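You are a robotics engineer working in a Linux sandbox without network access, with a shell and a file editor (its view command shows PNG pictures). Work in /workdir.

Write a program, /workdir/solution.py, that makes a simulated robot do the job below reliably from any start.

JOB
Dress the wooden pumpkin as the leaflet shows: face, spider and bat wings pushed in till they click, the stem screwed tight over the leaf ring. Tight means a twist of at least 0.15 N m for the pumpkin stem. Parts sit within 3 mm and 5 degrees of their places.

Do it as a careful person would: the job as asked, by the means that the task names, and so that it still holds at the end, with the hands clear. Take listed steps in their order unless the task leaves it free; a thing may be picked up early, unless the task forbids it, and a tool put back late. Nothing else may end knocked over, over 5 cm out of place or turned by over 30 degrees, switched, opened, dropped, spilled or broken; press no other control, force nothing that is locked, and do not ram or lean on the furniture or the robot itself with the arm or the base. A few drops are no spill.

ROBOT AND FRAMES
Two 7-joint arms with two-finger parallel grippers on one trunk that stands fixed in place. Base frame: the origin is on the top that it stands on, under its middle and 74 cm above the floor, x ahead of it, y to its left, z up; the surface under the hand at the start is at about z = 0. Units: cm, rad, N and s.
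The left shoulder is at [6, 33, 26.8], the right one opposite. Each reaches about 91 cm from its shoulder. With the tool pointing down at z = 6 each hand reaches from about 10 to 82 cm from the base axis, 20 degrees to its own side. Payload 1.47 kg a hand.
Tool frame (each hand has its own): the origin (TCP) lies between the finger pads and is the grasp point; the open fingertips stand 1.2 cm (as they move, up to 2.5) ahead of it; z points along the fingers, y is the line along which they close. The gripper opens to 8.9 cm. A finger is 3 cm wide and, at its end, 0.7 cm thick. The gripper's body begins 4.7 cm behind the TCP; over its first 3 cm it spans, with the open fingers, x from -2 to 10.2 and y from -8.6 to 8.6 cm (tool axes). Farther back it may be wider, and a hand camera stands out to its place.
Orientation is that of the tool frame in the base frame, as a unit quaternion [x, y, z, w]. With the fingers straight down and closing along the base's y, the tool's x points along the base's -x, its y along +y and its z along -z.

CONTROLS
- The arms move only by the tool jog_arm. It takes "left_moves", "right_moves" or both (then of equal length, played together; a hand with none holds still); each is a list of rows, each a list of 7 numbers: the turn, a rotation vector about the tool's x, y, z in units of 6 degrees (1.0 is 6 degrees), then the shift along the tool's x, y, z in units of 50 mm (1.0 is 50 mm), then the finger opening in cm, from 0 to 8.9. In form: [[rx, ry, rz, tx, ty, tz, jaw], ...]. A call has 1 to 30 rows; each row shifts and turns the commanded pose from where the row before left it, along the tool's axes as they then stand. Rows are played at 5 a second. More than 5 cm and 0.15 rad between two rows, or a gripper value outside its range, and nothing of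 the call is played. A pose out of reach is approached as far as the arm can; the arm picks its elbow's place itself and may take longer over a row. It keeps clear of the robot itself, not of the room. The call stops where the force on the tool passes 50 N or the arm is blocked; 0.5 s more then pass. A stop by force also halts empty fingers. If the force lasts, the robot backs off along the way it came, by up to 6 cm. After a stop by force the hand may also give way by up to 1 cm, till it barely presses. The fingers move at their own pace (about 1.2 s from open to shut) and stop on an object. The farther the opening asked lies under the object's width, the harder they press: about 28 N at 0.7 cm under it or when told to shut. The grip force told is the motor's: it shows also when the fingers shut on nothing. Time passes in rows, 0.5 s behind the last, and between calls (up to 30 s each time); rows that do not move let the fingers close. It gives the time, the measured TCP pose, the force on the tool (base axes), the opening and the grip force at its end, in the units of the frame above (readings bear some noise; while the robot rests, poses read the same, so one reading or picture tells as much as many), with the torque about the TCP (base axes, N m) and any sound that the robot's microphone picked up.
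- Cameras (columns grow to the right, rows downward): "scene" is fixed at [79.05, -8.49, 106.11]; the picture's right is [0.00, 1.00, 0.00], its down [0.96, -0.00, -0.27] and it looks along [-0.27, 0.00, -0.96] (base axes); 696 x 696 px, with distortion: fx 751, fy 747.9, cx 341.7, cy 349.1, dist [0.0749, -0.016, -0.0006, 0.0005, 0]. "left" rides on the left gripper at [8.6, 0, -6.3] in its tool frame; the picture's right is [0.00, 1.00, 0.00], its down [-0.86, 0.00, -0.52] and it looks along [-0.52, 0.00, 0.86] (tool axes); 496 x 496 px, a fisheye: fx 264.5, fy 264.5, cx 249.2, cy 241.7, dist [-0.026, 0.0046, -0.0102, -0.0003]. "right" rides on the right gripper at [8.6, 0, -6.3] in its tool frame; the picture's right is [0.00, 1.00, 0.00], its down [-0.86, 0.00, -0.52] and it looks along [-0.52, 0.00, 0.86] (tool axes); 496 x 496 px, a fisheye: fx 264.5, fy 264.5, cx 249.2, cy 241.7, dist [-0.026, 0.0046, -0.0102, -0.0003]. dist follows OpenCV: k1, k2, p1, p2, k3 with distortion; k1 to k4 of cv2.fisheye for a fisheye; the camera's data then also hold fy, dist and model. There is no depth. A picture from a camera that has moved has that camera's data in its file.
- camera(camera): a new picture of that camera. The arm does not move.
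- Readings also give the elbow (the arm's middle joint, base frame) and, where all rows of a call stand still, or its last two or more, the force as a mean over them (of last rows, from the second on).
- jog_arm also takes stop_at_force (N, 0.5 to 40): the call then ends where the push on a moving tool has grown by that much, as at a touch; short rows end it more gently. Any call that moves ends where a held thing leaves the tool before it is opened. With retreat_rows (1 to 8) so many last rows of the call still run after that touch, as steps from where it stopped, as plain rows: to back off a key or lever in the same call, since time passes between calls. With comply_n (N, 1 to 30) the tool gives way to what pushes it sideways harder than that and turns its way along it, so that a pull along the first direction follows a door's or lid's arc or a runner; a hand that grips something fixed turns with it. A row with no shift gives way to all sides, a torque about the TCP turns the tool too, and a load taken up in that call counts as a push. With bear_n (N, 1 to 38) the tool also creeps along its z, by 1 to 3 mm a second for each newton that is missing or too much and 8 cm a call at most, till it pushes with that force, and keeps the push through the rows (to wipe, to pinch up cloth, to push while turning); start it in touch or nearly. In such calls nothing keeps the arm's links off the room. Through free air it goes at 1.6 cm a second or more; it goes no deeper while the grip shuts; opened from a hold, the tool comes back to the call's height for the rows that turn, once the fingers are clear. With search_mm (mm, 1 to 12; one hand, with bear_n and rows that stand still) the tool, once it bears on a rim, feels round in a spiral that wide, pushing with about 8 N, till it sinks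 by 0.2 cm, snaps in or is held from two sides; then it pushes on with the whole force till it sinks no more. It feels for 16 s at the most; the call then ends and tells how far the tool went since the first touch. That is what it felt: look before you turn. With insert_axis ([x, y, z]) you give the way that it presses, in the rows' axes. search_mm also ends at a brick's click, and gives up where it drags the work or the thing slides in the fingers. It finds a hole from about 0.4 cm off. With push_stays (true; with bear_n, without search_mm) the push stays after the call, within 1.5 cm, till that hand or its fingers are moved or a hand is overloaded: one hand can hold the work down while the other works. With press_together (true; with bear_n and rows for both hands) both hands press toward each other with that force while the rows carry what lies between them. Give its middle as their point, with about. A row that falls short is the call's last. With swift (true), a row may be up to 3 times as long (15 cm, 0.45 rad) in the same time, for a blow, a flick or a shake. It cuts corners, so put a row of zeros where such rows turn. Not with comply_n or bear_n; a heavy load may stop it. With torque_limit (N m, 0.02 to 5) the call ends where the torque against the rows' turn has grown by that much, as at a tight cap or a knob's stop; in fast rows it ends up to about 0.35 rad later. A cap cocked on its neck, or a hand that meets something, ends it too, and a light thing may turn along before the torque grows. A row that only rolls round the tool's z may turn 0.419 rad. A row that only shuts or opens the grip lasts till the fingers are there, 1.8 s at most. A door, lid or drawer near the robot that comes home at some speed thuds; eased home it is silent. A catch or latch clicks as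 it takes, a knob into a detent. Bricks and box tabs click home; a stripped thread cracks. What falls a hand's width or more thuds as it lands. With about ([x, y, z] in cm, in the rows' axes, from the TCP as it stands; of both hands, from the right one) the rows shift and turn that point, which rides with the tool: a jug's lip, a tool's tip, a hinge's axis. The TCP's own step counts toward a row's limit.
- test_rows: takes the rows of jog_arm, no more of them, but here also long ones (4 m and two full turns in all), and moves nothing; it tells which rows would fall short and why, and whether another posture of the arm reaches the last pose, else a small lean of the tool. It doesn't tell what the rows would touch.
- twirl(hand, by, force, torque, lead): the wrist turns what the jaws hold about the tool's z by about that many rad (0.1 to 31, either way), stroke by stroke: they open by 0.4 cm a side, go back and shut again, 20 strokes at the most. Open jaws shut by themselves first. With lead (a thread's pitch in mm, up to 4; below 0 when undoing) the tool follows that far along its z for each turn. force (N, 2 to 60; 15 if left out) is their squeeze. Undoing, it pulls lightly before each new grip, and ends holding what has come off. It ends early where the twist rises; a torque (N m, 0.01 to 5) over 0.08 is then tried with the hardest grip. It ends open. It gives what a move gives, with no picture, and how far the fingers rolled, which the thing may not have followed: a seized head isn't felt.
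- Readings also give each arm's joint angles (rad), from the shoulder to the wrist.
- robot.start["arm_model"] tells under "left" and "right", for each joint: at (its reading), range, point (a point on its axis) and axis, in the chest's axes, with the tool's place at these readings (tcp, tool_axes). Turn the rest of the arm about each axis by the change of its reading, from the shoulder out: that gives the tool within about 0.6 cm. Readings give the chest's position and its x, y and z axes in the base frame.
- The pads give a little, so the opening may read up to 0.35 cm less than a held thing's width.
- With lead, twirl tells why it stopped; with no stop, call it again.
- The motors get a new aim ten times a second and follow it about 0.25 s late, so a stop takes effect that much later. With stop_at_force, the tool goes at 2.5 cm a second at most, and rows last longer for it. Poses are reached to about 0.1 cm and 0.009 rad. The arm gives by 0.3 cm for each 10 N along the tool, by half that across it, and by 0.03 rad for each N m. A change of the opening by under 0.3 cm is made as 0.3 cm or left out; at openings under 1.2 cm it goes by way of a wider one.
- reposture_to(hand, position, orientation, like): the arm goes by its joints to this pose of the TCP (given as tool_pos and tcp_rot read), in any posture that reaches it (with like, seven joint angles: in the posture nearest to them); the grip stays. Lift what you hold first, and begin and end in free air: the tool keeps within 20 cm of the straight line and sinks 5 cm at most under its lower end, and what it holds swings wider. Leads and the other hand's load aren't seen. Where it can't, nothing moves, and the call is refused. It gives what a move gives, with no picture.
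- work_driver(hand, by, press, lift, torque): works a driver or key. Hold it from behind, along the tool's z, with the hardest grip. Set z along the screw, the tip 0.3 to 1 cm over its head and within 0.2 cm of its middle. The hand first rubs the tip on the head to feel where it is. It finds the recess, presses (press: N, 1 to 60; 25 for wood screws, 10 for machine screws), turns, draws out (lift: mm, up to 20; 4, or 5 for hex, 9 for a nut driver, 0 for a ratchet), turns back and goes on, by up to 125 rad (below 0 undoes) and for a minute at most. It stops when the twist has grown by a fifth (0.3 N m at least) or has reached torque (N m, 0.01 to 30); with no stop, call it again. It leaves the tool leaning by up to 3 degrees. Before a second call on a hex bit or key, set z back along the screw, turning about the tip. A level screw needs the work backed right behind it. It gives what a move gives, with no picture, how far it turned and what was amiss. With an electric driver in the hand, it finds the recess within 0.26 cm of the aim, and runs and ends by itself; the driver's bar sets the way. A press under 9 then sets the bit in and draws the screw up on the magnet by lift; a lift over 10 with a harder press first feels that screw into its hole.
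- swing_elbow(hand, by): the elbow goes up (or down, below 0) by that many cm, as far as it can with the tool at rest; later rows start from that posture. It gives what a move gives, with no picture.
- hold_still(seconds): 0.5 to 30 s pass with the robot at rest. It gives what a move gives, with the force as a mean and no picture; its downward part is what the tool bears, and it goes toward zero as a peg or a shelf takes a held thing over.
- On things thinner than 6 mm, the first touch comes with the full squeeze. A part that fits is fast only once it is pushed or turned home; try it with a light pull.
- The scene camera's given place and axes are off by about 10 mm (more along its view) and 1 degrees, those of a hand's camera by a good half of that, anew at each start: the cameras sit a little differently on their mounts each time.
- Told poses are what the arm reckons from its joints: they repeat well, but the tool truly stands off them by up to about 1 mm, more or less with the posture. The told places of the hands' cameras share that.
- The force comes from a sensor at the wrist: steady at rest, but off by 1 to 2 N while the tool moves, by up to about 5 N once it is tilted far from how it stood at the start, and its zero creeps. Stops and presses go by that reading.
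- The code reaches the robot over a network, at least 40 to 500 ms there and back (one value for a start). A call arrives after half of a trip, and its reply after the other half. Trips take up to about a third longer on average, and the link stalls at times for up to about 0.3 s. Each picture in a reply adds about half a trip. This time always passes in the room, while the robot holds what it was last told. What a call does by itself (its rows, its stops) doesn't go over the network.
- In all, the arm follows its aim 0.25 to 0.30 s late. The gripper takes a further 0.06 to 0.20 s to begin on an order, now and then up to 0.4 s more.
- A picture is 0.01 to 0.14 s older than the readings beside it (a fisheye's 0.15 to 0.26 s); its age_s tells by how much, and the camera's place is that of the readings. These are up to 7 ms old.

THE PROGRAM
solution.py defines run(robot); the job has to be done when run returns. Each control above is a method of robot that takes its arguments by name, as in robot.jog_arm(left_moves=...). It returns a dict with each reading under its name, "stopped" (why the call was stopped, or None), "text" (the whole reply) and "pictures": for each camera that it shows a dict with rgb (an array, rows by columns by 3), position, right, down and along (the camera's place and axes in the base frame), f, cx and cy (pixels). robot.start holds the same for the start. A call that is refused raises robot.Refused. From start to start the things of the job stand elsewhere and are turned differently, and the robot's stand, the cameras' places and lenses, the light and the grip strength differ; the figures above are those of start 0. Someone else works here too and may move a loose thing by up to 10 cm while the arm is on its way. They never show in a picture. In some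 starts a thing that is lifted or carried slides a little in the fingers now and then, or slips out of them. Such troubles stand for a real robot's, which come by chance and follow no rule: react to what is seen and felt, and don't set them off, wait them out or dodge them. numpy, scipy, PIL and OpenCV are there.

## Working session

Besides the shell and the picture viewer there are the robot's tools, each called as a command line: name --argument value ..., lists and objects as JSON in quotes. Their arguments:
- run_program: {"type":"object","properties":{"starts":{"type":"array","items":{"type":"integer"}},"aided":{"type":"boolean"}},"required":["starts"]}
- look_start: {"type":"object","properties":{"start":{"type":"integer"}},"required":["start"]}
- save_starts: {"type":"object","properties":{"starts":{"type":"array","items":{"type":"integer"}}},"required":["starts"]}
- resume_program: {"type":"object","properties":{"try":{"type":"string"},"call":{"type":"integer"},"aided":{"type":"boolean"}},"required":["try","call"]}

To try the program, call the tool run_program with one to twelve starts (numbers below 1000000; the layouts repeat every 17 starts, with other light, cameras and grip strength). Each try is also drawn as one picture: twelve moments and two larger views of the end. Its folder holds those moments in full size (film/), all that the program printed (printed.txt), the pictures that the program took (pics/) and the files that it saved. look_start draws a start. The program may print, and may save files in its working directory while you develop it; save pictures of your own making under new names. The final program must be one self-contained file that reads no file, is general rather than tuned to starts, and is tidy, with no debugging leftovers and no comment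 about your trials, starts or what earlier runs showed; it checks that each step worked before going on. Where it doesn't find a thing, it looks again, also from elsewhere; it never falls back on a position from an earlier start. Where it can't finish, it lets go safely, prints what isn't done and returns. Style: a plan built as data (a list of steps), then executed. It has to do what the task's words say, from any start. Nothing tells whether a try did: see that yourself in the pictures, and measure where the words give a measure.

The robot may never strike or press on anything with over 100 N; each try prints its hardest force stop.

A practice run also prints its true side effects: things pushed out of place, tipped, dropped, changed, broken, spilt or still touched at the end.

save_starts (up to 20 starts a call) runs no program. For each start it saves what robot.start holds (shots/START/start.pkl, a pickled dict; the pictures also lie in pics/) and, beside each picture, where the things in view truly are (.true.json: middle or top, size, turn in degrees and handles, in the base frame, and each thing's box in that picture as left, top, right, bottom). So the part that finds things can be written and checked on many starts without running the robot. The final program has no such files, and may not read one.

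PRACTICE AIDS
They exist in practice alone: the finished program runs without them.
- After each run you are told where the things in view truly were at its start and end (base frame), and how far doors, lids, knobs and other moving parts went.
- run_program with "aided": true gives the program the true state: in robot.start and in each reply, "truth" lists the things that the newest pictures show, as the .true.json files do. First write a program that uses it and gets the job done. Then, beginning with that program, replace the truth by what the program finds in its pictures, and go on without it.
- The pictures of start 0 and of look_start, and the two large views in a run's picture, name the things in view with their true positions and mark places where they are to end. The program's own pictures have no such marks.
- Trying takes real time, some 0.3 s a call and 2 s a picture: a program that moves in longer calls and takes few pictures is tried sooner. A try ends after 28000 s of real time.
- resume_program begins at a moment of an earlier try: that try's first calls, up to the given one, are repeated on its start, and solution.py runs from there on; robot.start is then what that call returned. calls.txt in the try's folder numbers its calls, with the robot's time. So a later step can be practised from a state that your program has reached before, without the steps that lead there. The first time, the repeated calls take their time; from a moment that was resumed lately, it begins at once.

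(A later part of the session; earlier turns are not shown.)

```bash
cd /workdir/dev; cat m70_carry.py m90_run.py; cat dev9.py e21.py b.sh f.sh l.sh
```

```text
# ---------------------------------------------------------------- getting a part into a hand


class Carrier(Scout):
    """Picks parts up and changes its grip until they can be fitted."""

    def grasp(self, hand, width):
        """Shut the fingers; tells whether they met something of about the expected width."""
        dbg('grasp', hand, width, self.set_jaw(hand, 0.0))  #D
        return abs(self.set_jaw(hand, 0.0) - width) < 0.25 + 0.04 * width

    def can_fit(self, name, tool, width):
        return seat_room(name, self.fitted, tool, width).max() > 0.15

    def fitting_grips(self, name):
        options = grips(kind_of(name))
        options = cheapest(options[options.fitting], 24)
        return options[[self.can_fit(name, each.tool, each.width) for each in options]]

    def ways_to_pick(self, part, name):
        """The grips that have room where a part lies, with costs that count in what has to follow them."""
        options, solids = grips(part.kind), self.solids(part)
        tools = part.pose @ options.tool
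        options = options[(tools[:, 2, 2] < -0.42) & (np.abs(tools[:, 2, 1]) < 0.3)]
        options = options[hand_room(solids, part.pose @ options.tool, options.width) > 0.15]
        tools = part.pose @ options.tool
        room = hand_room(solids, shift(0.5 * Z) @ tools, options.opening)
        options.cost += 4 * ramp(room, 0.65, 0.1) ** 2 + 1.5 * (1 + tools[:, 2, 2]) + 2 * np.abs(tools[:, 2, 1])
        options, finals = options[room > 0.12], self.fitting_grips(name)
        direct, passing, rest = (cheapest(options[some], 40) for some in (options.fitting, options.passing, ...))
        direct = direct[[self.can_fit(name, each.tool, each.width) for each in direct]]
        passing = passing[[len(takeovers(finals, each.tool, each.width)) > 0 for each in passing]]
        passing.cost += 1.5 + finals.cost.min()
        rest.cost += 7.0 + finals.cost.min()
        dbg('ways', part.kind, *['%d %.1f' % (len(a), a.cost.min(initial=99)) for a in (direct, passing, rest)])  #D
        return np.concatenate([direct, passing, rest]).view(np.recarray)

    def drag_out(self, part):
        """Draw a hemmed-in part into the open, with the shut fingers resting lightly on it."""
        solids, skin = self.solids(part), apply(part.pose, part.shape.skin)
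        top = skin[skin[:, 2] > skin[:, 2].max() - 0.1].mean(0)
        ways = np.array([heading(k * np.pi / 8) for k in range(16)])
        track = top + ways[:, None] * np.arange(1, 8)[:, None]
        space = np.min([each.distance(apply(inv(T), track - 0.8 * Z)) for each, T in solids], 0)
        pull = shift(4 * ways[(np.minimum(space, 5) - 2 * np.maximum(track[..., 0] - 60, 0)).sum(1).argmax()])
        tools = np.array([downward(top, yaw) @ spin(Y * lean) @ shift(-fingertip(0) * Z)
                          for yaw in np.arange(16) * np.pi / 8 for lean in (0, -0.25, 0.25)])
        paths = np.stack([shift(4 * Z) @ tools, tools, pull @ tools], 1)
        room = np.min([hand_room(solids, paths[:, k], 0.0) for k in range(3)], 0)
        hand = HANDS[int(top[1] < 0)]
        self.set_jaw(hand, 0.0)
        tool = tools[self.go(hand, paths, 20 * tools[:, 2, 2] - 3 * np.minimum(room, 0.6))]
        self.glide(hand, shift(Z) @ tool)
        down, along = -tool[2, :3], pull[:3, 3] @ tool[:3, :3]
        self.jog(hand, shift(1.4 * down), pace=0.1, stop_at_force=2)
        self.jog(hand, shift(along), pace=0.25, bear_n=2)
        self.jog(hand, shift(-4 * down), pace=0.5)
        part.pose = pull @ part.pose
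        dbg('dragged', pull[:3, 3], (self.picture(hand), true_of(part.kind, part.pose))[1])  #D

    def pick_up(self, part, name):
        views = self.locate(part)
        options = self.ways_to_pick(part, name)
        tools, lift = part.pose @ options.tool, shift(2.5 * Z)
        paths = np.stack([tools @ shift(-6 * Z), tools @ shift(-3 * Z), tools, lift @ tools, lift @ tools @ shift(-3 * Z)], 1)
        free = np.min([hand_room(self.solids(part), paths[:, k], options.opening) for k in (0, 1, 3, 4)], 0) > 0.1
        if not free.any():
            self.drag_out(part)
            raise Setback(f"the fingers had no room round the {part.kind}")
        plans = [self.postures(hand, paths, options.cost + unless(free), self.parked(other(hand)))[0] for hand in HANDS]
        which, best = np.unravel_index(np.argmin(plans), np.shape(plans))
        hand, grip = HANDS[which], options[best]
        dbg('pick', hand, np.min(plans), grip.cost, 'fit', grip.fitting, 'pass', grip.passing, grip.width, grip.opening, grip.tool[:3, 2], 'lean %d' % np.degrees(np.arccos(-paths[best, 0, 2, 2] * .9999)), true_of(part.kind, part.pose))  #D
        self.park(other(hand))
        self.set_jaw(hand, grip.opening)
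        self.go(hand, paths[[best]], plans[which][best])
        for back, care in ((2.5, {}), (0.0, {"stop_at_force": 8})):
            self.follow(part, hand, views)
            self.glide(hand, part.pose @ grip.tool @ shift(-back * Z), pace=1.0, **care)
        if not self.grasp(hand, grip.width):
            raise Setback(f"the fingers missed the {part.kind}")
        part.carrier, part.pose, self.hints = hand, inv(grip.tool), []
        raised = lift @ self.tool(hand)
        self.glide(hand, raised, raised @ shift(-3 * Z), pace=0.8)

    def meeting(self, part, options):
        """Where the hands can best meet: the taker's grip, and the giver's and the taker's posture."""
        giver, taker = part.carrier, other(part.carrier)
        ways = [heading(side_of(giver) * np.radians(yaw)) * np.cos(pitch) - Z * np.sin(pitch)
                for yaw, pitch in ((90, 0), (90, 0.4), (90, 0.8), (55, 0.3), (55, 0.8))]
        takes = np.array([pose(frame(way, Z), place) @ spin(Z * k * np.pi / 4)
                          for place in box([47], (-14, 0, 14), (15, 21, 27)) for way in ways for k in range(8)])
        takes = np.stack([takes @ shift(-6 * Z), takes], 1)
        free = self.clearance(taker, takes).min(1) > 2.0
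        costs, far = self.postures(taker, takes, unless(free) + 0.04 * takes[:, 1, 2, 3], self.parked(giver))
        gives = (takes[:, None, 1] @ np.linalg.inv(part.pose @ options.tool)).reshape(-1, 4, 4)
        gives = np.stack([gives, gives @ shift(-5 * Z)], 1)
        costs = (costs[:, None] + options.cost).ravel()
        costs += unless((gives[:, 0, 2, 2] < 0.1) & (gives[:, 0, 1, 2] * side_of(giver) < 0.1) & (gives[:, 0, 0, 2] > -0.3))
        rows = np.isfinite(costs)
        costs[rows] += unless(self.clearance(giver, gives[rows]).min(1) > 2.0)
        costs, near = self.postures(giver, gives, costs, self.parked(taker))
        for i in np.argsort(costs)[:np.isfinite(costs).sum()]:
            take, option = divmod(i, len(options))
            if self.room(taker, far[take], self.bulk(taker), near[i])[0] > 1.0:
                dbg('meeting', costs[i], takes[take, 1, :3, 3], takes[take, 1, :3, 2], gives[i, 0, :3, 2])  #D
                return options[option], near[i], far[take]
        return None

    def hand_over(self, part, name):
        """Pass a part to the other hand, if that leads toward a grip that can fit it."""
        giver, taker = part.carrier, other(part.carrier)
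        held, finals = (inv(part.pose), self.opening(giver)), self.fitting_grips(name)
        options = takeovers(finals, *held)
        if not len(options):
            options = grips(part.kind)
            options = cheapest(takeovers(options[options.passing & (options.cost < 1.8)], *held), 40)
            options = options[[len(takeovers(finals, each.tool, each.width)) > 0 for each in options]]
        plan = self.meeting(part, options[:24]) if len(options) else None
        if plan is None:
            return False
        grip, *postures = plan
        self.park(taker)
        self.set_jaw(taker, grip.opening)
        for hand, posture in zip((giver, taker), postures):
            self.travel(hand, posture)
        for back, care in ((2.2, {}), (0.0, {"stop_at_force": 6})):
            if not self.check_load(part, [self.picture(giver), self.picture(taker)]):
                self.let_go(taker)
                return False
            self.glide(taker, self.place_of(part) @ grip.tool @ shift(-back * Z), pace=1.0, **care)
        if not self.grasp(taker, grip.width):
            raise Setback(f"the {taker} hand missed the {part.kind}")
        part.carrier, part.pose = taker, inv(grip.tool)
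        self.let_go(giver)
        self.check_load(part, [self.picture(taker), self.picture(giver)])
        self.park(giver)
        return True

    def put_down(self, part):
        """Lay a held part on a free place."""
        hand, shape = part.carrier, part.shape
        self.park(other(hand))
        places = box(np.arange(36, 57, 2), np.arange(-46, 47, 2), [0])
        beside = beside_boards(places, self.boards)
        inside = np.max([beside_boards(places + 4 * heading(k * np.pi / 4), self.boards) for k in range(8)], 0) < 0
        places = (places + BOARD_TOP * inside[:, None] * Z)[inside | (beside > 5)]
        others = self.solids(*self.all_of("board"))
        space = np.min([each.distance(apply(inv(T), places + 2 * Z)) for each, T in others], axis=0)
        places = places[np.argsort(0.05 * np.abs(places[:, 1] - 28 * side_of(hand)) - np.minimum(space, 9))[:6]]
        stances = [pose(frame(-down, (0.7, 0.5, 0.3)).T) for down in shape.rests]
        stances = [shift(-apply(T, shape.corners)[:, 2].min() * Z) @ T for T in stances]
        poses = np.array([upright(x, y, k * np.pi / 4, z) @ T for T in stances for x, y, z in places for k in range(8)])
        for drop in (0.1, 0.6, 1.5, 3.0):
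            tools = shift(drop * Z) @ poses @ inv(part.pose)
            free = hand_room(self.solids(), tools, self.opening(hand) + LETTING_GO) > 0.15
            if (free & (tools[:, 2, 2] < -0.45)).any():
                break
        standing = 1.5 * np.maximum(poses[:, 2, 2], 0) if part.kind in PEGGED else -3 * poses[:, 2, 2]
        heights = np.repeat([apply(T, shape.head)[2] for T in stances], len(poses) // len(stances))
        penalties = unless(free) + tools[:, 2, 2] + heights + standing
        best = self.go(hand, np.stack([shift(4 * Z) @ tools, tools], 1), penalties)
        self.jog(hand, inv(self.tool(hand)) @ tools[best], pace=0.4, stop_at_force=4)
        self.let_go(hand)

    def fetch(self, name):
        """Get the part for a seat into a hand, held so that it can be fitted."""
        kind = kind_of(name)
        if not self.all_of(kind) or not self.all_of("pumpkin"):
            self.survey()
        if not self.all_of(kind):
            raise Setback(f"no {kind} is to be seen")
        part = max(self.all_of(kind), key=lambda each: bool(each.carrier) + self.random.uniform(0, 0.5))
        for _ in range(5):
            if not part.carrier:
                self.pick_up(part, name)
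            seen = self.check_load(part, [self.picture(part.carrier)])
            tool, width = shift(0.4 * Z) @ inv(part.pose), self.opening(part.carrier)
            if seen and tool[2, 2] < -0.75 and self.can_fit(name, tool, width):
                return part
            if not seen or not self.hand_over(part, name):
                self.put_down(part)
        raise Setback(f"no good grip on the {kind} was had")
# ---------------------------------------------------------------- the plan

Step = collections.namedtuple("Step", "action seat words")

PLAN = [
    Step(Dresser.push_in, "nose", "push the nose in"),
    Step(Dresser.push_in, "mouth", "push the mouth in"),
    Step(Dresser.push_in, "left eye", "push the first eye in"),
    Step(Dresser.push_in, "right eye", "push the second eye in"),
    Step(Dresser.lay_on, "leaf ring", "lay the leaf ring over the stud"),
    Step(Dresser.start_thread, "stem", "set the stem on its thread"),
    Step(Dresser.tighten, "stem", "screw the stem tight"),
    Step(Dresser.push_in, "spider", "push the spider in"),
    Step(Dresser.push_in, "left wing", "push the first wing in"),
    Step(Dresser.push_in, "right wing", "push the second wing in"),
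    Step(Dresser.tighten, "stem", "make sure that the stem is still tight after serving as a handle"),
]


def run(robot):
    dresser = Dresser(robot)
    left_to_do = list(PLAN)
    while left_to_do and dresser.attempt(left_to_do[0].action, left_to_do[0].seat):
        print(f"Done: {left_to_do.pop(0).words}.")
    dresser.attempt(Dresser.empty_hands, tries=3)
    for hand in HANDS:
        dresser.attempt(Dresser.park, hand, tries=3)
    for step in left_to_do:
        print(f"Not done: {step.words}.")
MID={'nose':(0,0,-.1),'mouth':(0,0,-.1),'eye':(0,0,-.1),'spider':(0,0,.15),'ring':(0,0,.45),'stem':(0,0,1.8),'wing':(0,.4,2.7)}
def true_of(name,T=None):
    ts=[t for t in ROBOT.truth or [] if t['name'].endswith(name) or t['name'].startswith(name)]
    if not ts: return ''
    if T is None: t=ts[0]; return 'TRUE %s %s %s'%(t['centre'],t['yaw'],t['tilt'])
    if name=='wooden': return 'ERR %s yaw %.1f/%d'%(apply(T,(0,.1,7.1))-ts[0]['centre'],np.degrees(yaw_of(T)),ts[0]['yaw'])
    c=apply(T,MID[name]); t=min(ts,key=lambda t:np.linalg.norm(c-t['centre']))
    return 'ERR %s tilt %d/%d yaw %d/%d'%(c-t['centre'],round(np.degrees(np.arccos(np.clip(T[2,2],-1,1)))),t['tilt'],round(np.degrees(yaw_of(T))),t['yaw'])
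_run=run; _attempt=Dresser.attempt; _print=print
RESUME=None
def print(*a,**k):
    if not a[0].startswith('Done'): _print(*a,**k)
def state_of(d): return dict(things=[(t.kind,t.pose,t.carrier) for t in d.things],fitted=d.fitted,jaw=dict(d.jaw),mount=dict(d.mount),sightings={h:list(d.sightings[h]) for h in HANDS},arm_model=ROBOT.start['arm_model'])
STATES={}; NSTEP=0
def attempt(self,action,*a,**k):
    global NSTEP,RESUME
    if RESUME:
        s=RESUME; RESUME=None; self.fitted=s['fitted']; self.jaw=s['jaw']; self.mount=s['mount']; self.sightings=s['sightings']; self.things=[]
        for kind,T,c in s['things']:
            t=Thing(kind,pumpkin_shape(self.fitted) if kind=='pumpkin' else SHAPES[kind],T); t.carrier=c; self.things.append(t)
    dbg('=====',NSTEP,action.__name__,*[x for x in a if isinstance(x,str)],'t %.0f'%self.reading['clock'],'real %.0f'%(time.time()-ROBOT.t0))
    STATES[ROBOT.n()]=dict(state_of(self),step=NSTEP); pickle.dump(STATES,open('states.pkl','wb')); NSTEP+=1
    return _attempt(self,action,*a,**k)
Dresser.attempt=attempt
def resume(folder,call):
    global RESUME,NSTEP,N0
    STATES.update({k:v for k,v in pickle.load(open(f'/workdir/runs/{folder}/states.pkl','rb')).items() if k<=call})
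    RESUME=STATES[call]; NSTEP=RESUME['step']; N0=call; del PLAN[:NSTEP]
N0=0
def run(robot):
    global ROBOT
    ROBOT=robot=Logged(robot); robot.n0=N0
    if RESUME: robot.start['arm_model']=RESUME['arm_model']
    try: _run(robot)
    except Exception: dbg(traceback.format_exc()); _print(traceback.format_exc()[-700:])
    finally: robot.save()
_attempt.__kwdefaults__['tries']=5
#!/bin/bash
cd /workdir/dev; for f in m[0-9]*.py devwrap.py dev9.py "$@"; do cat $f; echo; echo; done > ../solution.py
#!/bin/bash
# final build: the modules without debug lines
cd /workdir/dev; python - <<'P'
import glob,re
parts=[]
for f in sorted(glob.glob('m[0-9]*.py')):
    lines=[l for l in open(f).read().strip('\n').split('\n') if not l.rstrip().endswith('#D')]
    parts.append('\n'.join(lines))
open('../solution.py','w').write(parts[0]+'\n\n'+'\n\n\n'.join(parts[1:])+'\n')
P
python -m pyflakes ../solution.py 2>/dev/null; wc -l ../solution.py
#!/bin/bash
# short view of a debug log: l.sh RUN [extra grep -v pattern]
sed 's/\( | \)\?stops so far: [0-9]*, the hardest at [0-9]* N//; s/  */ /g; s/\[ /[/g; s/ \]/]/g; s/-0\. /0 /g; s/\b0\./\./g; s/the force on the tool changed by as much as was asked/touch/; s/; the commanded pose.*//; s/it sank and bears again, or is held from two sides/sank/' /workdir/runs/$1/dbg.txt | grep -v "> *\$\|\] press ${P:-}\|identify [a-z]*\$${2:+\\|$2}" | cut -c1-${W:-150}
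```

```bash
cd /workdir/dev; cat m80_dress.py
```

```text
# ---------------------------------------------------------------- dressing the pumpkin

TIGHT, PITCH, FIRST_TURN = 0.25, 3.0, 4.0
NEARLY_HOME = 0.55
TWIRLING_HAND = Shape([(UNKNOWN, lathe(profile)) for profile in ([(3.0, 14.5), (7.5, 20.0), (7.5, 23)], [(11.8, 22.5), (11.8, 36)])])


class Dresser(Carrier):
    """Fits the parts; one hand brings a part while the other holds the pumpkin."""

    def record(self, name, part):
        self.things.remove(part)
        self.fitted += (name,)
        self.pumpkin.shape = pumpkin_shape(self.fitted)

    def sweep_room(self, angle, solids):
        """How far the things that stand out from the pumpkin stay from solids while it is turned."""
        corners = self.pumpkin.shape.corners
        corners = corners[(np.hypot(*corners[:, :2].T) > 9) | (corners[:, 2] > STUD_TOP - 0.1)]
        poses = [shift(0.5 * Z) @ self.pumpkin.pose @ spin(a * Z) for a in np.linspace(0, angle, 2 + int(abs(angle) * 12))]
        return room_round([*self.solids(self.pumpkin), *solids], carry(poses, corners)).min()

    def hold_pumpkin(self, hand, angle, toward, solids=()):
        """Take the pumpkin from above and turn it, ending clear of the solids with the camera beside a heading."""
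        height, width = handle(self.fitted)
        top, paths, penalties = self.pumpkin.pose[:3, 3] + height * Z, [], []
        swings = [(swing, self.sweep_room(swing, self.hand_solids(other(hand))))
                  for swing in (angle, angle - 2 * np.pi * np.sign(angle))]
        for (swing, free), beside in itertools.product(swings, np.radians(np.arange(60, 301, 20))):
            end = toward + beside
            tools = [downward(top, end - swing * share) for share in np.linspace(1, 0, 7)]
            room = hand_room(solids, np.array(tools[-1:]), width + LETTING_GO)[0]
            passing = hand_room(self.hand_solids(other(hand)), shift(Z) @ np.array(tools), width + 2)
            unscrewing = swing > 0 and "stem" in self.fitted
            paths.append([shift(6 * Z) @ tools[0], *tools])
            penalties.append(unless(min(room, passing.min()) > 0.4 and (free > 0.5 or not swing))
                             + 0.2 * abs(swing) + 2 * unscrewing + abs(np.cos(beside)) - room)
        self.set_jaw(hand, width + 2)
        best = self.go(hand, paths, np.array(penalties))
        self.check_pumpkin([self.picture(each) for each in HANDS if each == hand or self.load(each)])
        self.glide(hand, pose(paths[best][0][:3, :3], (*self.pumpkin.pose[:2, 3], height)), stop_at_force=8)
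        if not self.grasp(hand, width):
            self.lose(self.pumpkin, "was not between the fingers")
        if angle:
            swing = swings[best * len(swings) // len(paths)][0]
            before = self.tool(hand)
            self.jog(hand, shift(-Z), rest=2)
            self.jog(hand, *[spin(-swing / 3 * Z)] * 3)
            self.pumpkin.pose = self.pumpkin.pose @ spin(Z * (yaw_of(self.tool(hand)) - yaw_of(before)))
            self.jog(hand, shift((self.tool(hand)[2, 3] - before[2, 3] + 0.3) * Z), pace=0.4)
            if self.opening(hand) < 0.3:
                self.lose(self.pumpkin, "has slipped out")

    def stand_aside(self, hand):
        """Make room over the pumpkin; a hand that holds a part stays low."""
        if not self.load(hand):
            self.park(hand)
            return
        tools = np.array([downward((48, self.pumpkin.pose[1, 3] + 30 * side_of(hand), z), side_of(hand) * yaw)
                          for z in (12, 16, 20) for yaw in np.arange(5) * np.pi / 4])
        self.go(hand, tools[:, None], unless(self.clearance(hand, tools) > 1.5) + 0.05 * tools[:, 2, 3])

    def stand_by(self, part, name, roll=0.0):
        """Bring a held part before where its seat will be; gives the seat and the turn that the pumpkin needs."""
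        hand, pumpkin = part.carrier, self.pumpkin
        room = seat_room(name, self.fitted, shift(0.4 * Z) @ inv(part.pose), self.opening(hand))
        angles = wrap(side_of(hand) * np.radians((60, 75, 90, 105, 120)) - facing(pumpkin.pose @ SEATS[name]))
        angles = np.where(np.abs(angles) < 0.15, 0.0, angles) if name in HOLES else [0.0]
        choices = list(itertools.product(seats_of(name)[room > min(0.5, room.max() - 0.01)], angles, (9, 13, 17)))
        last = [shift(4 * Z)] + [spin(-a * Z) for a in np.linspace(0, roll, 1 + int(1.5 * roll))]
        paths = np.array([pumpkin.pose @ spin(angle * Z) @ seat @ [shift(far * Z), *last] @ inv(part.pose)
                          for seat, angle, far in choices])
        space = self.clearance(hand, paths, self.solids(pumpkin) + self.hand_solids(other(hand))).min(1)
        reach = np.hypot(*pumpkin.shape.corners[:, :2].T).max()
        swept = Shape([(UNKNOWN, lathe([(reach, 6), (reach, 14)])), (UNKNOWN, lathe([(12, 19), (12, 27)]))])
        apart = self.clearance(hand, paths[:, 0], [(swept, pumpkin.pose)])
        penalties = [0.02 * far + 0.5 * bool(angle) + 2 * (name in HOLES and near < 0.5)
                     for (_, angle, far), near in zip(choices, apart)]
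        return choices[self.go(hand, paths, penalties + unless(space > 0.8) - 0.4 * space)][:2]

    def both_views(self, hand):
        return [self.picture(hand), self.picture(other(hand)).showing(None, 0.15)]

    def line_up(self, part, seat, entry):
        """Bring a held part just in front of its seat, measuring both with both cameras on the way."""
        hand, views = part.carrier, []
        for out in (entry + 3.0, entry + 1.0, entry + 0.35):
            views += self.both_views(hand)
            before = part.pose
            if not self.check_load(part, views[-2:]):
                raise Setback(f"the {part.kind} does not sit in the fingers as it should")
            if gap(before, part.pose)[0] > 0.5 or before[:3, 2] @ part.pose[:3, 2] < 0.98:
                raise Setback(f"the {part.kind} has slid in the fingers")
            self.check_pumpkin(views, 0.15)
            self.glide(hand, self.pumpkin.pose @ seat @ shift(out * Z) @ inv(part.pose), pace=1.0)

    def short_of(self, part, seat):
        """How far a held part still is from its seat."""
        return (inv(self.pumpkin.pose @ seat) @ self.place_of(part))[2, 3]

    def make_sure_in(self, part, seat):
        """Draw a held part out again unless it is nearly home."""
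        if self.short_of(part, seat) > NEARLY_HOME and not self.clicked:
            self.jog(part.carrier, shift(6 * part.pose[:3, 2]), pace=0.5)
            raise Setback(f"the {part.kind} does not go in")

    def slide_on(self, part, seat):
        """Slide a lined-up part in until it meets resistance, feeling for the hole if it meets the rim."""
        hand, way, self.clicked = part.carrier, -part.pose[:3, 2], False
        self.jog(hand, shift((self.short_of(part, seat) + 0.1) * way), pace=0.15, stop_at_force=6)
        dbg('slide', self.short_of(part, seat), self.force(hand))  #D
        if self.short_of(part, seat) > NEARLY_HOME and not self.clicked:
            self.jog(hand, rest=10, bear_n=8, search_mm=4, insert_axis=way.tolist())
            dbg('searched', p6(inv(self.pumpkin.pose @ seat) @ self.place_of(part)), self.force(hand))  #D
        self.make_sure_in(part, seat)

    def felt(self, hand, zero):
        """How the force on a tool has changed, in its own axes."""
        return (self.force(hand) - zero) @ self.tool(hand)[:3, :3]

    def ease(self, hand, zero):
        """Give way until the tool hardly presses."""
        for _ in range(6):
            if np.linalg.norm(self.felt(hand, zero)) > 2.5:
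                self.jog(hand, shift(0.03 * self.felt(hand, zero)), rest=2)
        dbg('eased', self.felt(hand, zero))  #D

    def press(self, hand, way, zero, most, steps):
        """Push in small steps, giving way sideways, until something clicks or the force is reached; then ease off."""
        for _ in range(steps):
            felt = self.felt(hand, zero)
            push = -felt @ way
            dbg('press', push, felt)  #D
            if self.clicked or push > most:
                break
            self.jog(hand, shift(0.15 * way + 0.03 * (felt + push * way)), rest=2)
        self.ease(hand, zero)

    def tug(self, hand, way, zero):
        """Tells whether what a hand grips holds against a light pull."""
        for _ in range(8):
            self.jog(hand, shift(-0.12 * way), rest=2)
            dbg('pull', self.felt(hand, zero))  #D
            if self.felt(hand, zero) @ way > 3.0:
                self.ease(hand, zero)
                return True
        return False

    def push_in(self, name):
        """Push a pegged part into its hole until it clicks."""
        part = self.fetch(name)
        hand, holder = part.carrier, other(part.carrier)
        self.park(holder)
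        seat, angle = self.stand_by(part, name)
        goal = self.pumpkin.pose @ spin(angle * Z) @ seat
        self.hold_pumpkin(holder, angle, facing(goal), [(gripper(self.opening(hand) + LETTING_GO), goal @ inv(part.pose))])
        if not any(self.jog(holder, rest=30, bear_n=push, comply_n=2, push_stays=True) for push in (35, 25, 15)):
            raise Setback("the pumpkin cannot be held down")
        self.line_up(part, seat, PEG_LENGTH)
        way, zero = -part.pose[:3, 2], self.force(hand)
        self.slide_on(part, seat)
        self.press(hand, way, zero, 16, 10)
        back = part.shape.corners[:, 2].max() - FREE_FOOT[part.kind] + 1.5
        if not self.clicked:
            self.check_load(part, self.both_views(hand))
            self.make_sure_in(part, seat)
            self.press_home(part, seat, back, zero)
        self.let_go(hand, back + 2.0, -way)
        self.record(name, part)
        dbg('in', name, self.clicked, (self.picture(hand), true_of(part.kind, self.pumpkin.pose @ seat))[1])  #D
        self.let_go(holder, 6.0)

    def press_home(self, part, seat, back, zero):
        """Let go of a stiff part and press on its head with the shut fingers; with no click, try it with a pull."""
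        hand, grip, place = part.carrier, part.pose, self.pumpkin.pose @ seat
        held, width = self.tool(hand), self.opening(hand)
        self.let_go(hand, back, grip[:3, 2])
        clear, top = self.tool(hand), apply(place, (part.shape.corners[:, 2].max() + 0.6 + fingertip(0)) * Z)
        self.set_jaw(hand, 0.0)
        self.glide(hand, pose(frame(-place[:3, 2], held[:3, 0]), top), pace=0.5, rest=2)
        if not self.jog(hand, shift(1.6 * Z), pace=0.15, stop_at_force=5):
            self.press(hand, Z, zero, 40, 24)
        if self.clicked:
            return
        self.glide(hand, clear, pace=0.5)
        self.set_jaw(hand, width + LETTING_GO)
        self.jog(hand, inv(clear) @ held, pace=0.5, stop_at_force=6)
        if not self.grasp(hand, width):
            self.lose(part, "has fallen out of its hole")
        part.carrier, part.pose = hand, grip
        if not self.tug(hand, -grip[:3, 2], zero):
            raise Setback(f"the {part.kind} has not clicked")

    def steady(self, hand):
        """Keep the pumpkin from turning by holding a part that is on it, with room left to turn the stem."""
        toward = side_of(hand) * np.pi / 2
        angles = {name: wrap(toward - facing(self.pumpkin.pose @ SEATS[name]))
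                  for name in ("mouth", "left wing", "right wing") if name in self.fitted}
        name = min(angles, key=lambda each: abs(angles[each]))
        self.stand_aside(other(hand))
        if abs(angles[name]) > 0.45:
            self.hold_pumpkin(hand, angles[name], toward)
            self.let_go(hand, 6.0)
        options, views = self.fitting_grips(name), []
        tools = self.pumpkin.pose @ SEATS[name] @ options.tool
        paths = np.stack([tools @ shift(-7 * Z), tools], 1)
        room = hand_room([(TWIRLING_HAND, self.pumpkin.pose), *self.solids(self.pumpkin)], tools, options.opening)
        self.set_jaw(hand, options.opening[room > 0.8].max(initial=1.0))
        grip = options[self.go(hand, paths, 3 * options.cost - 2 * room + unless(room > 0.8))]
        dbg('steady', name, grip.tool[:3, 2], grip.tool[:3, 0], grip.cost, grip.width, room.max())  #D
        self.set_jaw(hand, grip.opening)
        for back, care in ((2.2, {}), (0.0, {"stop_at_force": 6})):
            views.append(self.picture(hand))
            self.check_pumpkin(views)
            self.glide(hand, self.pumpkin.pose @ SEATS[name] @ grip.tool @ shift(-back * Z), pace=1.0, **care)
        if not self.grasp(hand, grip.width):
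            raise Setback(f"the {hand} hand missed the {name}")

    def bring_over_stud(self, name, roll=0.0):
        """Fetch the ring or the stem and line it up over the stud; gives the part and its seat."""
        part = self.fetch(name)
        self.steady(other(part.carrier))
        seat = self.stand_by(part, name, roll)[0]
        self.line_up(part, seat, STUD_TOP - seat[2, 3])
        return part, seat

    def lay_on(self, name):
        """Lay the leaf ring over the stud."""
        part, seat = self.bring_over_stud(name)
        self.slide_on(part, seat)
        self.record(name, part)
        for hand in (part.carrier, other(part.carrier)):
            self.let_go(hand)

    def start_thread(self, name):
        """Set the stem on the stud and turn it until its thread holds against a light pull."""
        part, seat = self.bring_over_stud(name, FIRST_TURN)
        hand, way, zero = part.carrier, -part.pose[:3, 2], self.force(part.carrier)
        self.jog(hand, shift(1.2 * way), pace=0.15, stop_at_force=4)
        dbg('touch', self.short_of(part, seat), self.force(hand) - zero)  #D
        self.jog(hand, rest=10, bear_n=6, search_mm=3, insert_axis=way.tolist())
        dbg('searched', p6(inv(self.pumpkin.pose @ seat) @ self.place_of(part)), self.force(hand) - zero)  #D
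        self.jog(hand, *[spin(FIRST_TURN / 3 * way)] * 3, spin_pace=0.14, bear_n=5, about=part.pose[:3, 3].tolist())
        dbg('turned', self.short_of(part, seat), self.force(hand) - zero)  #D
        self.ease(hand, zero)
        if not self.tug(hand, way, zero):
            raise Setback("the stem's thread has not caught")
        self.record(name, part)
        self.let_go(hand, 3.0)

    def stem_stands_high(self, views):
        """Whether the stem is seen to stand well above the leaf ring."""
        place = self.pumpkin.pose @ SEATS["stem"]
        below = pumpkin_shape(tuple(name for name in self.fitted if name != "stem"))
        fit = max((fit_outline(SHAPES["stem"], shift(up * Z) @ place, views, (0.1, 0.1, 0.3, 0.01, 0.01, 0.01),
                               covers=[(below, self.pumpkin.pose)]) for up in (0, 0.7)), key=first)
        dbg('stem seen', fit.support, fit.length, fit.pose[:3, 3] - place[:3, 3], true_of('stem'), true_of('ring'), true_of('wooden'))  #D
        return fit.support > 0.5 and fit.pose[2, 3] - place[2, 3] > 0.5

    def tighten(self, name):
        """Screw the stem down until it takes more than the twist that counts as tight."""
        if not self.all_of("pumpkin"):
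            self.survey()
        hand = max(HANDS, key=self.jaw.get)
        if self.jaw[other(hand)]:
            self.steady(other(hand))
        height = SEATS[name][2, 3] + 2.0 + fingertip(2.5)
        paths = [[downward((*self.pumpkin.pose[:2, 3], height + up), yaw + roll)
                  for up, roll in ((4, 0), (0, 0), (0, 1), (0, 0), (0, -1))] for yaw in np.arange(8) * np.pi / 4]
        self.set_jaw(hand, 4.0)
        best = self.go(hand, paths)
        self.check_pumpkin(self.both_views(hand), 0.15)
        self.glide(hand, pose(paths[best][0][:3, :3], (*self.pumpkin.pose[:2, 3], height)), stop_at_force=8)
        for _ in range(5):
            if "torque asked" in self.twirl(hand, 2 * np.pi, TIGHT):
                break
        else:
            raise Setback("the stem does not get tight")
        self.let_go(hand, 4.0)
        if self.stem_stands_high(self.both_views(other(hand))):
            self.glide(hand, self.tool(hand) @ shift(4.0 * Z), stop_at_force=8)
            self.twirl(hand, -2.0, 2 * TIGHT)
            raise Setback("the stem is stuck above the leaf ring")
        self.let_go(other(hand))

    def twirl(self, hand, angle, torque):
        """Turn the stem on its thread; tells why that ended early, if it did."""
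        self.call("twirl", hand=hand, by=angle, force=15, torque=torque, lead=float(np.copysign(PITCH, angle)))
        self.jaw[hand] = self.opening(hand)
        return self.reading["stopped"] or ""

    def recover(self):
        """After a setback: let go of all but a part that is still held, and draw back."""
        with contextlib.suppress(Setback):
            self.call("hold_still", seconds=1.5)
        for hand in sorted(HANDS, key=lambda each: not self.load(each)):
            with contextlib.suppress(Setback):
                back = 5.0 * (self.room(hand, self.joints(hand), self.bulk(hand))[0] < 2.0)
                if self.load(hand) and (self.jaw[other(hand)] or gap(*map(self.tool, HANDS))[0] > 8):
                    self.jog(hand, shift(-back * Z), pace=1.0)
                elif not self.load(hand):
                    self.let_go(hand, back)
        for hand in HANDS:
            with contextlib.suppress(Setback):
                if not self.load(hand):
                    self.park(hand)

    def empty_hands(self):
        for hand in HANDS:
            if self.load(hand):
                self.put_down(self.load(hand))

    def attempt(self, action, *arguments, tries=9):
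        """Do something, beginning anew after each setback, now and then from scratch; tells whether it worked."""
        for done in range(tries):
            try:
                if done and done % 3 == 0:
                    self.empty_hands()
                    self.survey()
                action(self, *arguments)
                return True
            except (Setback, self.robot.Refused) as setback:
                print(f"Setback: {setback}.")
                dbg('SETBACK', setback, *[f.name for f in traceback.extract_tb(setback.__traceback__)])  #D
                self.recover()
        return False
```

```bash
cd /workdir/dev; cat devwrap.py t2.py; cd ../runs/022_start28; ls; tail -20 printed.txt | cut -c1-300; tail -5 calls.txt | cut -c1-250; W=170 ../../dev/l.sh 022_start28 | tail -30
```

```text
import pickle, time, os, traceback
np.set_printoptions(precision=2,suppress=True,linewidth=170)
class Logged:
    def __init__(s,robot):
        s.r=robot; s.log=[]; s.start=dict(robot.start); s.Refused=robot.Refused; s.t0=time.time(); s.n0=0; s.truth=robot.start.get('truth')
        if 'arm_model' not in s.start: s.start['arm_model']=pickle.load(open('/workdir/shots/0/start.pkl','rb'))['arm_model']
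    def __getattr__(s,name):
        def f(**k):
            t=time.time()
            try: r=getattr(s.r,name)(**k)
            except s.Refused as e:
                dbg('REFUSED',name,e); s.log.append(('refused',k,{},0)); raise
            s.log.append((name,k,r,time.time()-t))
            if r.get('truth') and name=='camera': s.truth=r['truth']
            extra=[l for l in r['text'].split('\n') if l and not l.startswith(('left_','right_','chest','clock','taken','stops so')) and 'allow a turn' not in l]
            if extra: dbg('   <%s>'%name,' | '.join(extra).replace("; the commanded pose now lies on the row's line, as far along as the tool got",''))
            return r
        return f
    def n(s): return s.n0+sum(l[0]!='refused' for l in s.log)
    def save(s):
        pickle.dump([('start',{},s.start,0)]+s.log,open('log.pkl','wb'))
        print('real %.0f s, in calls %.0f s, pictures %d'%(time.time()-s.t0,sum(l[3] for l in s.log),sum(l[0]=='camera' for l in s.log)))
ROBOT=None
def dbg(*a):
    with open('dbg.txt','a') as f: print('[%d]'%(ROBOT.n() if ROBOT else 0),*[('%.2f'%x if isinstance(x,float) else x) for x in a],file=f)
def p6(T): return np.r_[T[:3,3],np.degrees(turn_vector(T))]
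from t1 import *
def pics(run):
    """pictures of a dev run by call number"""
    S=pickle.load(open(f'/workdir/runs/{run}/states.pkl','rb')); M=S[max(S)]['mount']
    out={};last=None;n=min(k for k in S if True) if False else 0
    L=log_of(run)
    n0=int(open(f'/workdir/runs/{run}/dbg.txt').readline().split(']')[0][1:]); n=n0
    for name,k,r,t in L:
        if name not in('start','refused'): n+=1
        if name=='camera':
            c=k['camera']
            if c=='scene': out[n]=r; continue
            v=View(r['pictures'][c],M[c]); v.cam=c; v.truth=r.get('truth') or []; v.last=last; v.n=n; v.opening=last[c+'_grip_width']
            v.covers=[(gripper(last[h+'_grip_width']),v.tool if h==c else toolT(last,h)) for h in HANDS]
            out[n]=v
        elif 'left_tool_pos' in r: last=r
    return out,S
def crop(v,point,radius=4,size=320,gamma=.7):
    point=np.asarray(point,float); c=v.pixels(point); half=radius/np.linalg.norm(point-v.eye)*v.focal[0]
    k=size/2/half; A=np.array([[k,0,size/2-k*c[0]],[0,k,size/2-k*c[1]]])
    im=cv2.warpAffine((255*(v.rgb/255.)**gamma).astype(np.uint8),A,(size,size),flags=cv2.INTER_CUBIC)
    cv2.putText(im,f'{v.n} {v.cam}',(3,14),0,.5,(0,255,255),1); return im
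def tcp_of(v,hand): return np.array(v.last[hand+'_tool_pos'])
def calls(run,a,b,keys=('grip_width','grasp_force')):
    n=int(open(f'/workdir/runs/{run}/dbg.txt').readline().split(']')[0][1:])
    for name,k,r,t in log_of(run):
        if name not in('start','refused'): n+=1
        if a<=n<=b and 'left_tool_pos' in r:
            print(n,name[:9],k.get('hand') or [x[0] for x in k if x.endswith('moves')],'t%.0f'%r['clock'],*[[r[h+'_'+x] for h in HANDS] for x in keys],(r['stopped'] or '')[:60])
def true_pumpkin(v):
    p=[t for t in v.truth if t['name']=='wooden pumpkin']
    return upright(*p[0]['centre'][:2],np.radians(p[0]['yaw']),p[0]['centre'][2]-7.1)@shift((0,-.1,0)) if p else None
def fitted_at(S,n): return S[max(k for k in S if k<n)]['fitted']
def stem_trace(run,a=0):
    n=int(open(f'/workdir/runs/{run}/dbg.txt').readline().split(']')[0][1:]); last=None; out=[]
    for name,k,r,t in log_of(run):
        if name not in('start','refused'): n+=1
        tr={t['name']:t for t in r.get('truth') or []}
        if n>=a and name=='camera' and 'wooden pumpkin' in tr and 'pumpkin stem' in tr:
            p,s=tr['wooden pumpkin'],tr['pumpkin stem']; cur=((s['yaw']-p['yaw'])%360,p['yaw'],s['centre'][2])
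            if cur!=last and 14<cur[2]<16 and np.hypot(*np.subtract(p['centre'],s['centre'])[:2])<.5: out.append('%d: rel %d (p %d, z %.1f)'%(n,*cur))
            last=cur
    print(run,' | '.join(out))
calls.txt
dbg.txt
film
film.png
pics
printed.txt
solution.py
states.pkl
Setback: the right hand missed the mouth.
Setback: the right hand missed the mouth.
Setback: the mouth does not go in.
Setback: the spider has moved.
Setback: the spider is not where it was.
685 1182.5 s camera
686 1185.0 s jog_arm
687 1186.4 s jog_arm
688 1188.7 s jog_arm
689 1189.0 s camera
[601] searched [-.06 -.24 1.05 .8 -.26 -.44] [-.29 .61 5.83]
[602] turned .82 [1.5 1.2 5.1]
[605] eased [-1.19 .2 -.95]
[606] pull [-.8 -.1 1.79]
[607] pull [-.62 -.64 6.37]
[609] eased [-.43 .22 1.2]
[611] ===== 6 tighten stem t 980 real 2061
[615] pumpkin .48 1640.24 7 [-.02 .11 .42] ERR [-.04 .16 -.] yaw 6.3/6
[617] <twirl> fingers rolled: 6.283 | strokes: 4
[618] <twirl> fingers rolled: 6.283 | strokes: 4
[619] <twirl> fingers rolled: 1.728 | strokes: 3 | stopped: the twist at the wrist rose to the torque asked for
[622] stem seen .74 200.25 [-.1 -.02 .35] TRUE [48.0, 3.5, 14.9] -106.0 0 TRUE [48.0, 3.5, 12.7] 67.0 0 TRUE [48.0, 3.6, 7.1] 6.0 0
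[624] ===== 7 push_in spider t 1069 real 2262
[631] identify spider spider 2.38/.70 89 spider .63/.51 103 spider .12/.42 90 spider .09/.37 89 spider .06/.38 0
[631] ways spider 0 99.0 6 4.3 13 9.8
[631] pick left 4.64 4.31 fit False pass True .98 2.38 [-1. . .] lean 1 ERR [-.17 -.06 -.05] tilt 90/90 yaw 128/26
[636] follow .06 184.93 [-.01 -.11 -.19 -7.9 -.14 -.04]
[636] SETBACK the spider has moved attempt push_in fetch pick_up follow
[645] identify spider spider .00/.02 0 spider .00/.00 90 spider .00/.00 90 spider .00/.00 90 spider .00/.00 90
[647] identify spider spider .00/.00 0 spider .00/.00 90 spider .00/.00 90 spider .00/.00 90 spider .00/.00 89
[649] identify spider spider .00/.00 0 spider .00/.00 90 spider .00/.00 90 spider .00/.00 90 spider .00/.00 89
[649] SETBACK the spider is not where it was attempt push_in fetch pick_up locate lose
[673] survey leaflet [19. -2.] bin [29. 54.] pumpkin [48. 3.] board [47. -22.] board [46. 30.] spider [25. -28.] wing [38. 36.] wing [40. -27.]
[678] identify spider spider 3.27/.77 89 spider .86/.53 103 spider .39/.45 123 spider .32/.50 89 spider .23/.52 124
[678] ways spider 0 99.0 0 99.0 14 11.2
[678] pick left 11.87 11.16 fit False pass False 3.50 4.90 [-.87 .5 .] lean 6 ERR [-.15 -.08 -.01] tilt 90/90 yaw -93/-94
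[683] follow .75 168.77 [-.12 -.17 .1 -.95 .69 -.]
[685] follow .68 205.27 [-.05 -.09 .02 -.27 -.13 -.01]
[687] grasp left 3.50 3.49
[689] load spider .66 176.79 1 [.01 -.12 -1.7] ERR [-.05 -.02 .12] tilt 89/90 yaw -94/-93
```

```bash
cd /workdir/dev; cat t1.py | head -60; cat fake2.py; cat fake.py | head -120
```

```text
import os; os.environ["OMP_NUM_THREADS"]=os.environ["OPENBLAS_NUM_THREADS"]="1"
import pickle,glob,sys,os,json
for f in sorted(glob.glob('/workdir/dev/m[0-9]*.py'))+['/workdir/dev/truth.py']: exec(compile(open(f).read(),f,'exec'))
from mont import mont
np.set_printoptions(precision=2,suppress=True,linewidth=170)
def dbg(*a): print(*['%.2f'%x if isinstance(x,float) else x for x in a])
def p6(T): return np.r_[T[:3,3],np.degrees(turn_vector(T))]
def log_of(run): return pickle.load(open(glob.glob(f'/workdir/runs/{run}/log.pkl')[0],'rb'))
def load(run,mounts=None):
    out=[];last=None;extra=[]
    for i,(n,k,r,t) in enumerate(log_of(run)):
        if n=='camera':
            c=k['camera']
            if c=='scene': extra=r.get('truth') or []; continue
            v=View(r['pictures'][c],mounts[c] if mounts else MOUNT); v.cam=c; v.truth=(r.get('truth') or [])+extra; extra=[]; v.last=last; v.n=i; v.opening=last[c+'_grip_width']
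            v.covers=[(gripper(last[h+'_grip_width']),v.tool if h==c else toolT(last,h)) for h in HANDS]
            out.append(v)
        elif 'left_tool_pos' in r: last=r
    return out
def cal(s):
    M=pickle.load(open('/workdir/dev/mounts.pkl','rb'))
    return load(sv(s),{h:M[s,h] for h in HANDS})
def all_truth(V): return list({(t['name'],tuple(t['centre'])):t for v in V for t in v.truth}.values())
def sv(s): return '01[89]_start%d'%s
def ortho(v,T,xr,yr,ppc=40,grid=1.0,gamma=0.6):
    xs=np.arange(xr[0],xr[1],1/ppc); ys=np.arange(yr[1],yr[0],-1/ppc)
    P=np.stack([*np.meshgrid(xs,ys),np.zeros((len(ys),len(xs)))],-1)
    u=v.pixels(apply(T,P)).astype(np.float32)
    im=cv2.remap(v.rgb,u[...,0],u[...,1],cv2.INTER_CUBIC)
    im=(255*(im/255.)**gamma).astype(np.uint8); o=im.copy()
    for x in np.arange(np.ceil(xr[0]),xr[1],grid):
        c=int(round((x-xr[0])*ppc)); cv2.line(o,(c,0),(c,9999),(255,0,0) if x==0 else (0,255,255),1)
    for y in np.arange(np.ceil(yr[0]),yr[1],grid):
        c=int(round((yr[1]-y)*ppc)); cv2.line(o,(0,c),(9999,c),(255,0,0) if y==0 else (0,255,255),1)
    return cv2.addWeighted(im,.6,o,.4,0)
def toolT(r,h): return pose(Rotation.from_quat(r[h+'_tcp_rot']).as_matrix(),r[h+'_tool_pos'])
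def show(v,items,size=300,covers=(),skip=(),half=None,centre=None):
    """items: list of (shape,T)"""
    s,T=items[0]; c=v.pixels(apply(T,s.middle if centre is None else centre))
    if half is None: half=1.25*s.radius/np.linalg.norm(apply(T,s.middle)-v.eye)*v.focal[0]
    k=size/2/half; A=np.array([[k,0,size/2-k*c[0]],[0,k,size/2-k*c[1]]])
    im=cv2.warpAffine((255*(v.rgb/255.)**.7).astype(np.uint8),A,(size,size),flags=cv2.INTER_CUBIC)
    for s,T in items:
        l=outline(s,T,v,covers,skip)
        if not len(l.points): continue
        n,px,off,tr=find_edges(l,T,v,3)
        for p,t,o in zip(v.pixels(apply(T,l.points)),tr,off):
            q=np.round(A@[*p,1]).astype(int)
            cv2.rectangle(im,tuple(q),tuple(q+[1,0]),(0,255,0) if t>.5 and abs(o)<1 else (255,0,0),-1)
    return im
def tune(build,p0,cases,steps,rounds=3,**kw):
    """cases: list of [views,T,spread]; fits shape parameters"""
    p=np.array(p0,float)
    for it in range(rounds):
        s=build(p); data=[]
        for c in cases:
            f=fit_outline(s,c[1],c[0],c[2],**kw); c[3:]=[f]
            for v in c[0]:
                l=outline(s,f.pose,v,(),kw.get('skip',()))
                if len(l.points): data.append((c,v,f.pose,l,*find_edges(l,f.pose,v,4 if it<rounds-1 else 2)))
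"""planning dry run with perfect vision: python fake2.py START..."""
import os; os.environ["OMP_NUM_THREADS"]=os.environ["OPENBLAS_NUM_THREADS"]="1"
import sys,glob
for f in sorted(glob.glob('/workdir/dev/m[0-9]*.py'))+['/workdir/dev/devwrap.py','/workdir/dev/dev9.py']: exec(compile(open(f).read(),f,'exec'))
src=open('/workdir/dev/fake.py').read(); import json; exec(src[src.index('class Fake'):src.index("if __name__")])
LAY=pickle.load(open('/workdir/dev/layouts.pkl','rb'))
def fit_outline(shape,guess,*a,**k): return Fit(.9,200,guess)
def spider_turn(T,*a): return .5,T
Dresser.tug=lambda *a: True
def true_of(*a): return ''
def survey(self):
    for h in HANDS: self.park(h)
    if self.all_of('unseen'): self.things=[Thing(k,pumpkin_shape(()) if k=='pumpkin' else SHAPES[k],T) for k,T in LAY[N]]
Scout.survey=survey
_loc=Scout.locate
def locate(self,part):
    global identify
    identify=lambda *a:[Sighting(1,part.kind,part.pose,.9)]
    return _loc(self,part)
Scout.locate=locate
_jog=Fake.jog_arm
def jog_arm(s,**k):
    w=dict(s.w); r=_jog(s,**k)
    for h in HANDS:
        if h+'_moves' in k and k[h+'_moves'][-1][6]==0: s.w[h]=w[h]
    r=s.rd(); r['text']='heard: snap' if k.get('stop_at_force')==6 and len(k.get('left_moves',k.get('right_moves')))>8 else ''
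    if getattr(s,'pull',0):
        s.pull-=1
        for h in HANDS: r[h+'_contact_force']=-5*Z
    return r
Fake.jog_arm=jog_arm
Fake.twirl=lambda s,**k: dict(s.rd(),stopped='torque asked')
def grasp(self,h,w): self.jaw[h]=0.; ROBOT.r.w[h]=w; self.jog(h,rest=1); return True
Carrier.grasp=grasp
if __name__=='__main__':
  for N in map(int,sys.argv[1:]):
    os.makedirs(f'/tmp/fk/{N}',exist_ok=True); os.chdir(f'/tmp/fk/{N}'); open('dbg.txt','w'); NSTEP=0
    _attempt.__kwdefaults__['tries']=3; _print('---',N); run(Fake(N%17))
    t=open('dbg.txt').read(); _print('unreachable',t.count('unreachable'),'picks',t.count('] pick'),'meet',t.count('] meeting'),flush=True)
"""kinematic stand-in for dry runs: python fake.py START"""
import sys,os,json,glob
exec(open('/workdir/solution.py').read())
class Fake:
    class Refused(Exception): pass
    def __init__(s,n):
        s.start=pickle.load(open(f'/workdir/shots/{n}/start.pkl','rb'))
        T={}
        for f in glob.glob(f'/workdir/shots/{n}/pics/*.true.json'):
            for t in json.load(open(f)).get('things') or []: T[t['name'],tuple(t['centre'])]=t
        s.start['truth']=list(T.values())
        s.arms=Rig(s).arms; s.q={h:np.array(s.start[h+'_joint angles']) for h in HANDS}; s.w=dict.fromkeys(HANDS,8.8); s.t=0
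    def rd(s):
        r={'stopped':None,'text':'','clock':s.t}
        for h in HANDS:
            T=s.arms[h].forward(s.q[h])[0]
            r.update({h+'_tool_pos':T[:3,3],h+'_tcp_rot':Rotation.from_matrix(T[:3,:3]).as_quat(),h+'_joint angles':s.q[h],h+'_grip_width':s.w[h],h+'_contact_force':np.zeros(3),h+'_moment':np.zeros(3),h+'_grasp_force':0})
        return r
    def reposture_to(s,hand,like,**k): s.t+=1.5+np.abs(s.q[hand]-like).max(); s.q[hand]=np.array(like); return s.rd()
    def hold_still(s,**k): s.t+=1.1; return s.rd()
    def twirl(s,**k): return s.rd()
    def jog_arm(s,**k):
        for h in HANDS:
            T=s.arms[h].forward(s.q[h])[0]
            for r in k.get(h+'_moves',[]):
                T=T@pose(turn(np.radians(6)*np.array(r[:3])),5*np.array(r[3:6])); q,ok=s.arms[h].solve(T,s.q[h][None],8); s.q[h]=q[0]; s.w[h]=r[6] or 1.8; s.t+=.2
                if not ok[0]: dbg('FAKE unreachable')
        s.t+=.7; return s.rd()
    def camera(s,camera):
        p=dict(s.start['pictures'][camera])
        if camera in HANDS:
            T=s.arms[camera].forward(s.q[camera])[0]@MOUNT; p.update(position=T[:3,3],right=T[:3,0],down=T[:3,1],along=T[:3,2])
        return {'pictures':{camera:p},'text':'','truth':s.start['truth']}
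if __name__=='__main__':
    os.makedirs('/tmp/fk',exist_ok=True); os.chdir('/tmp/fk'); open('dbg.txt','w')
    run(Fake(int(sys.argv[1]))); print(open('dbg.txt').read()[-int(sys.argv[2]) if sys.argv[2:] else -1500:])
```

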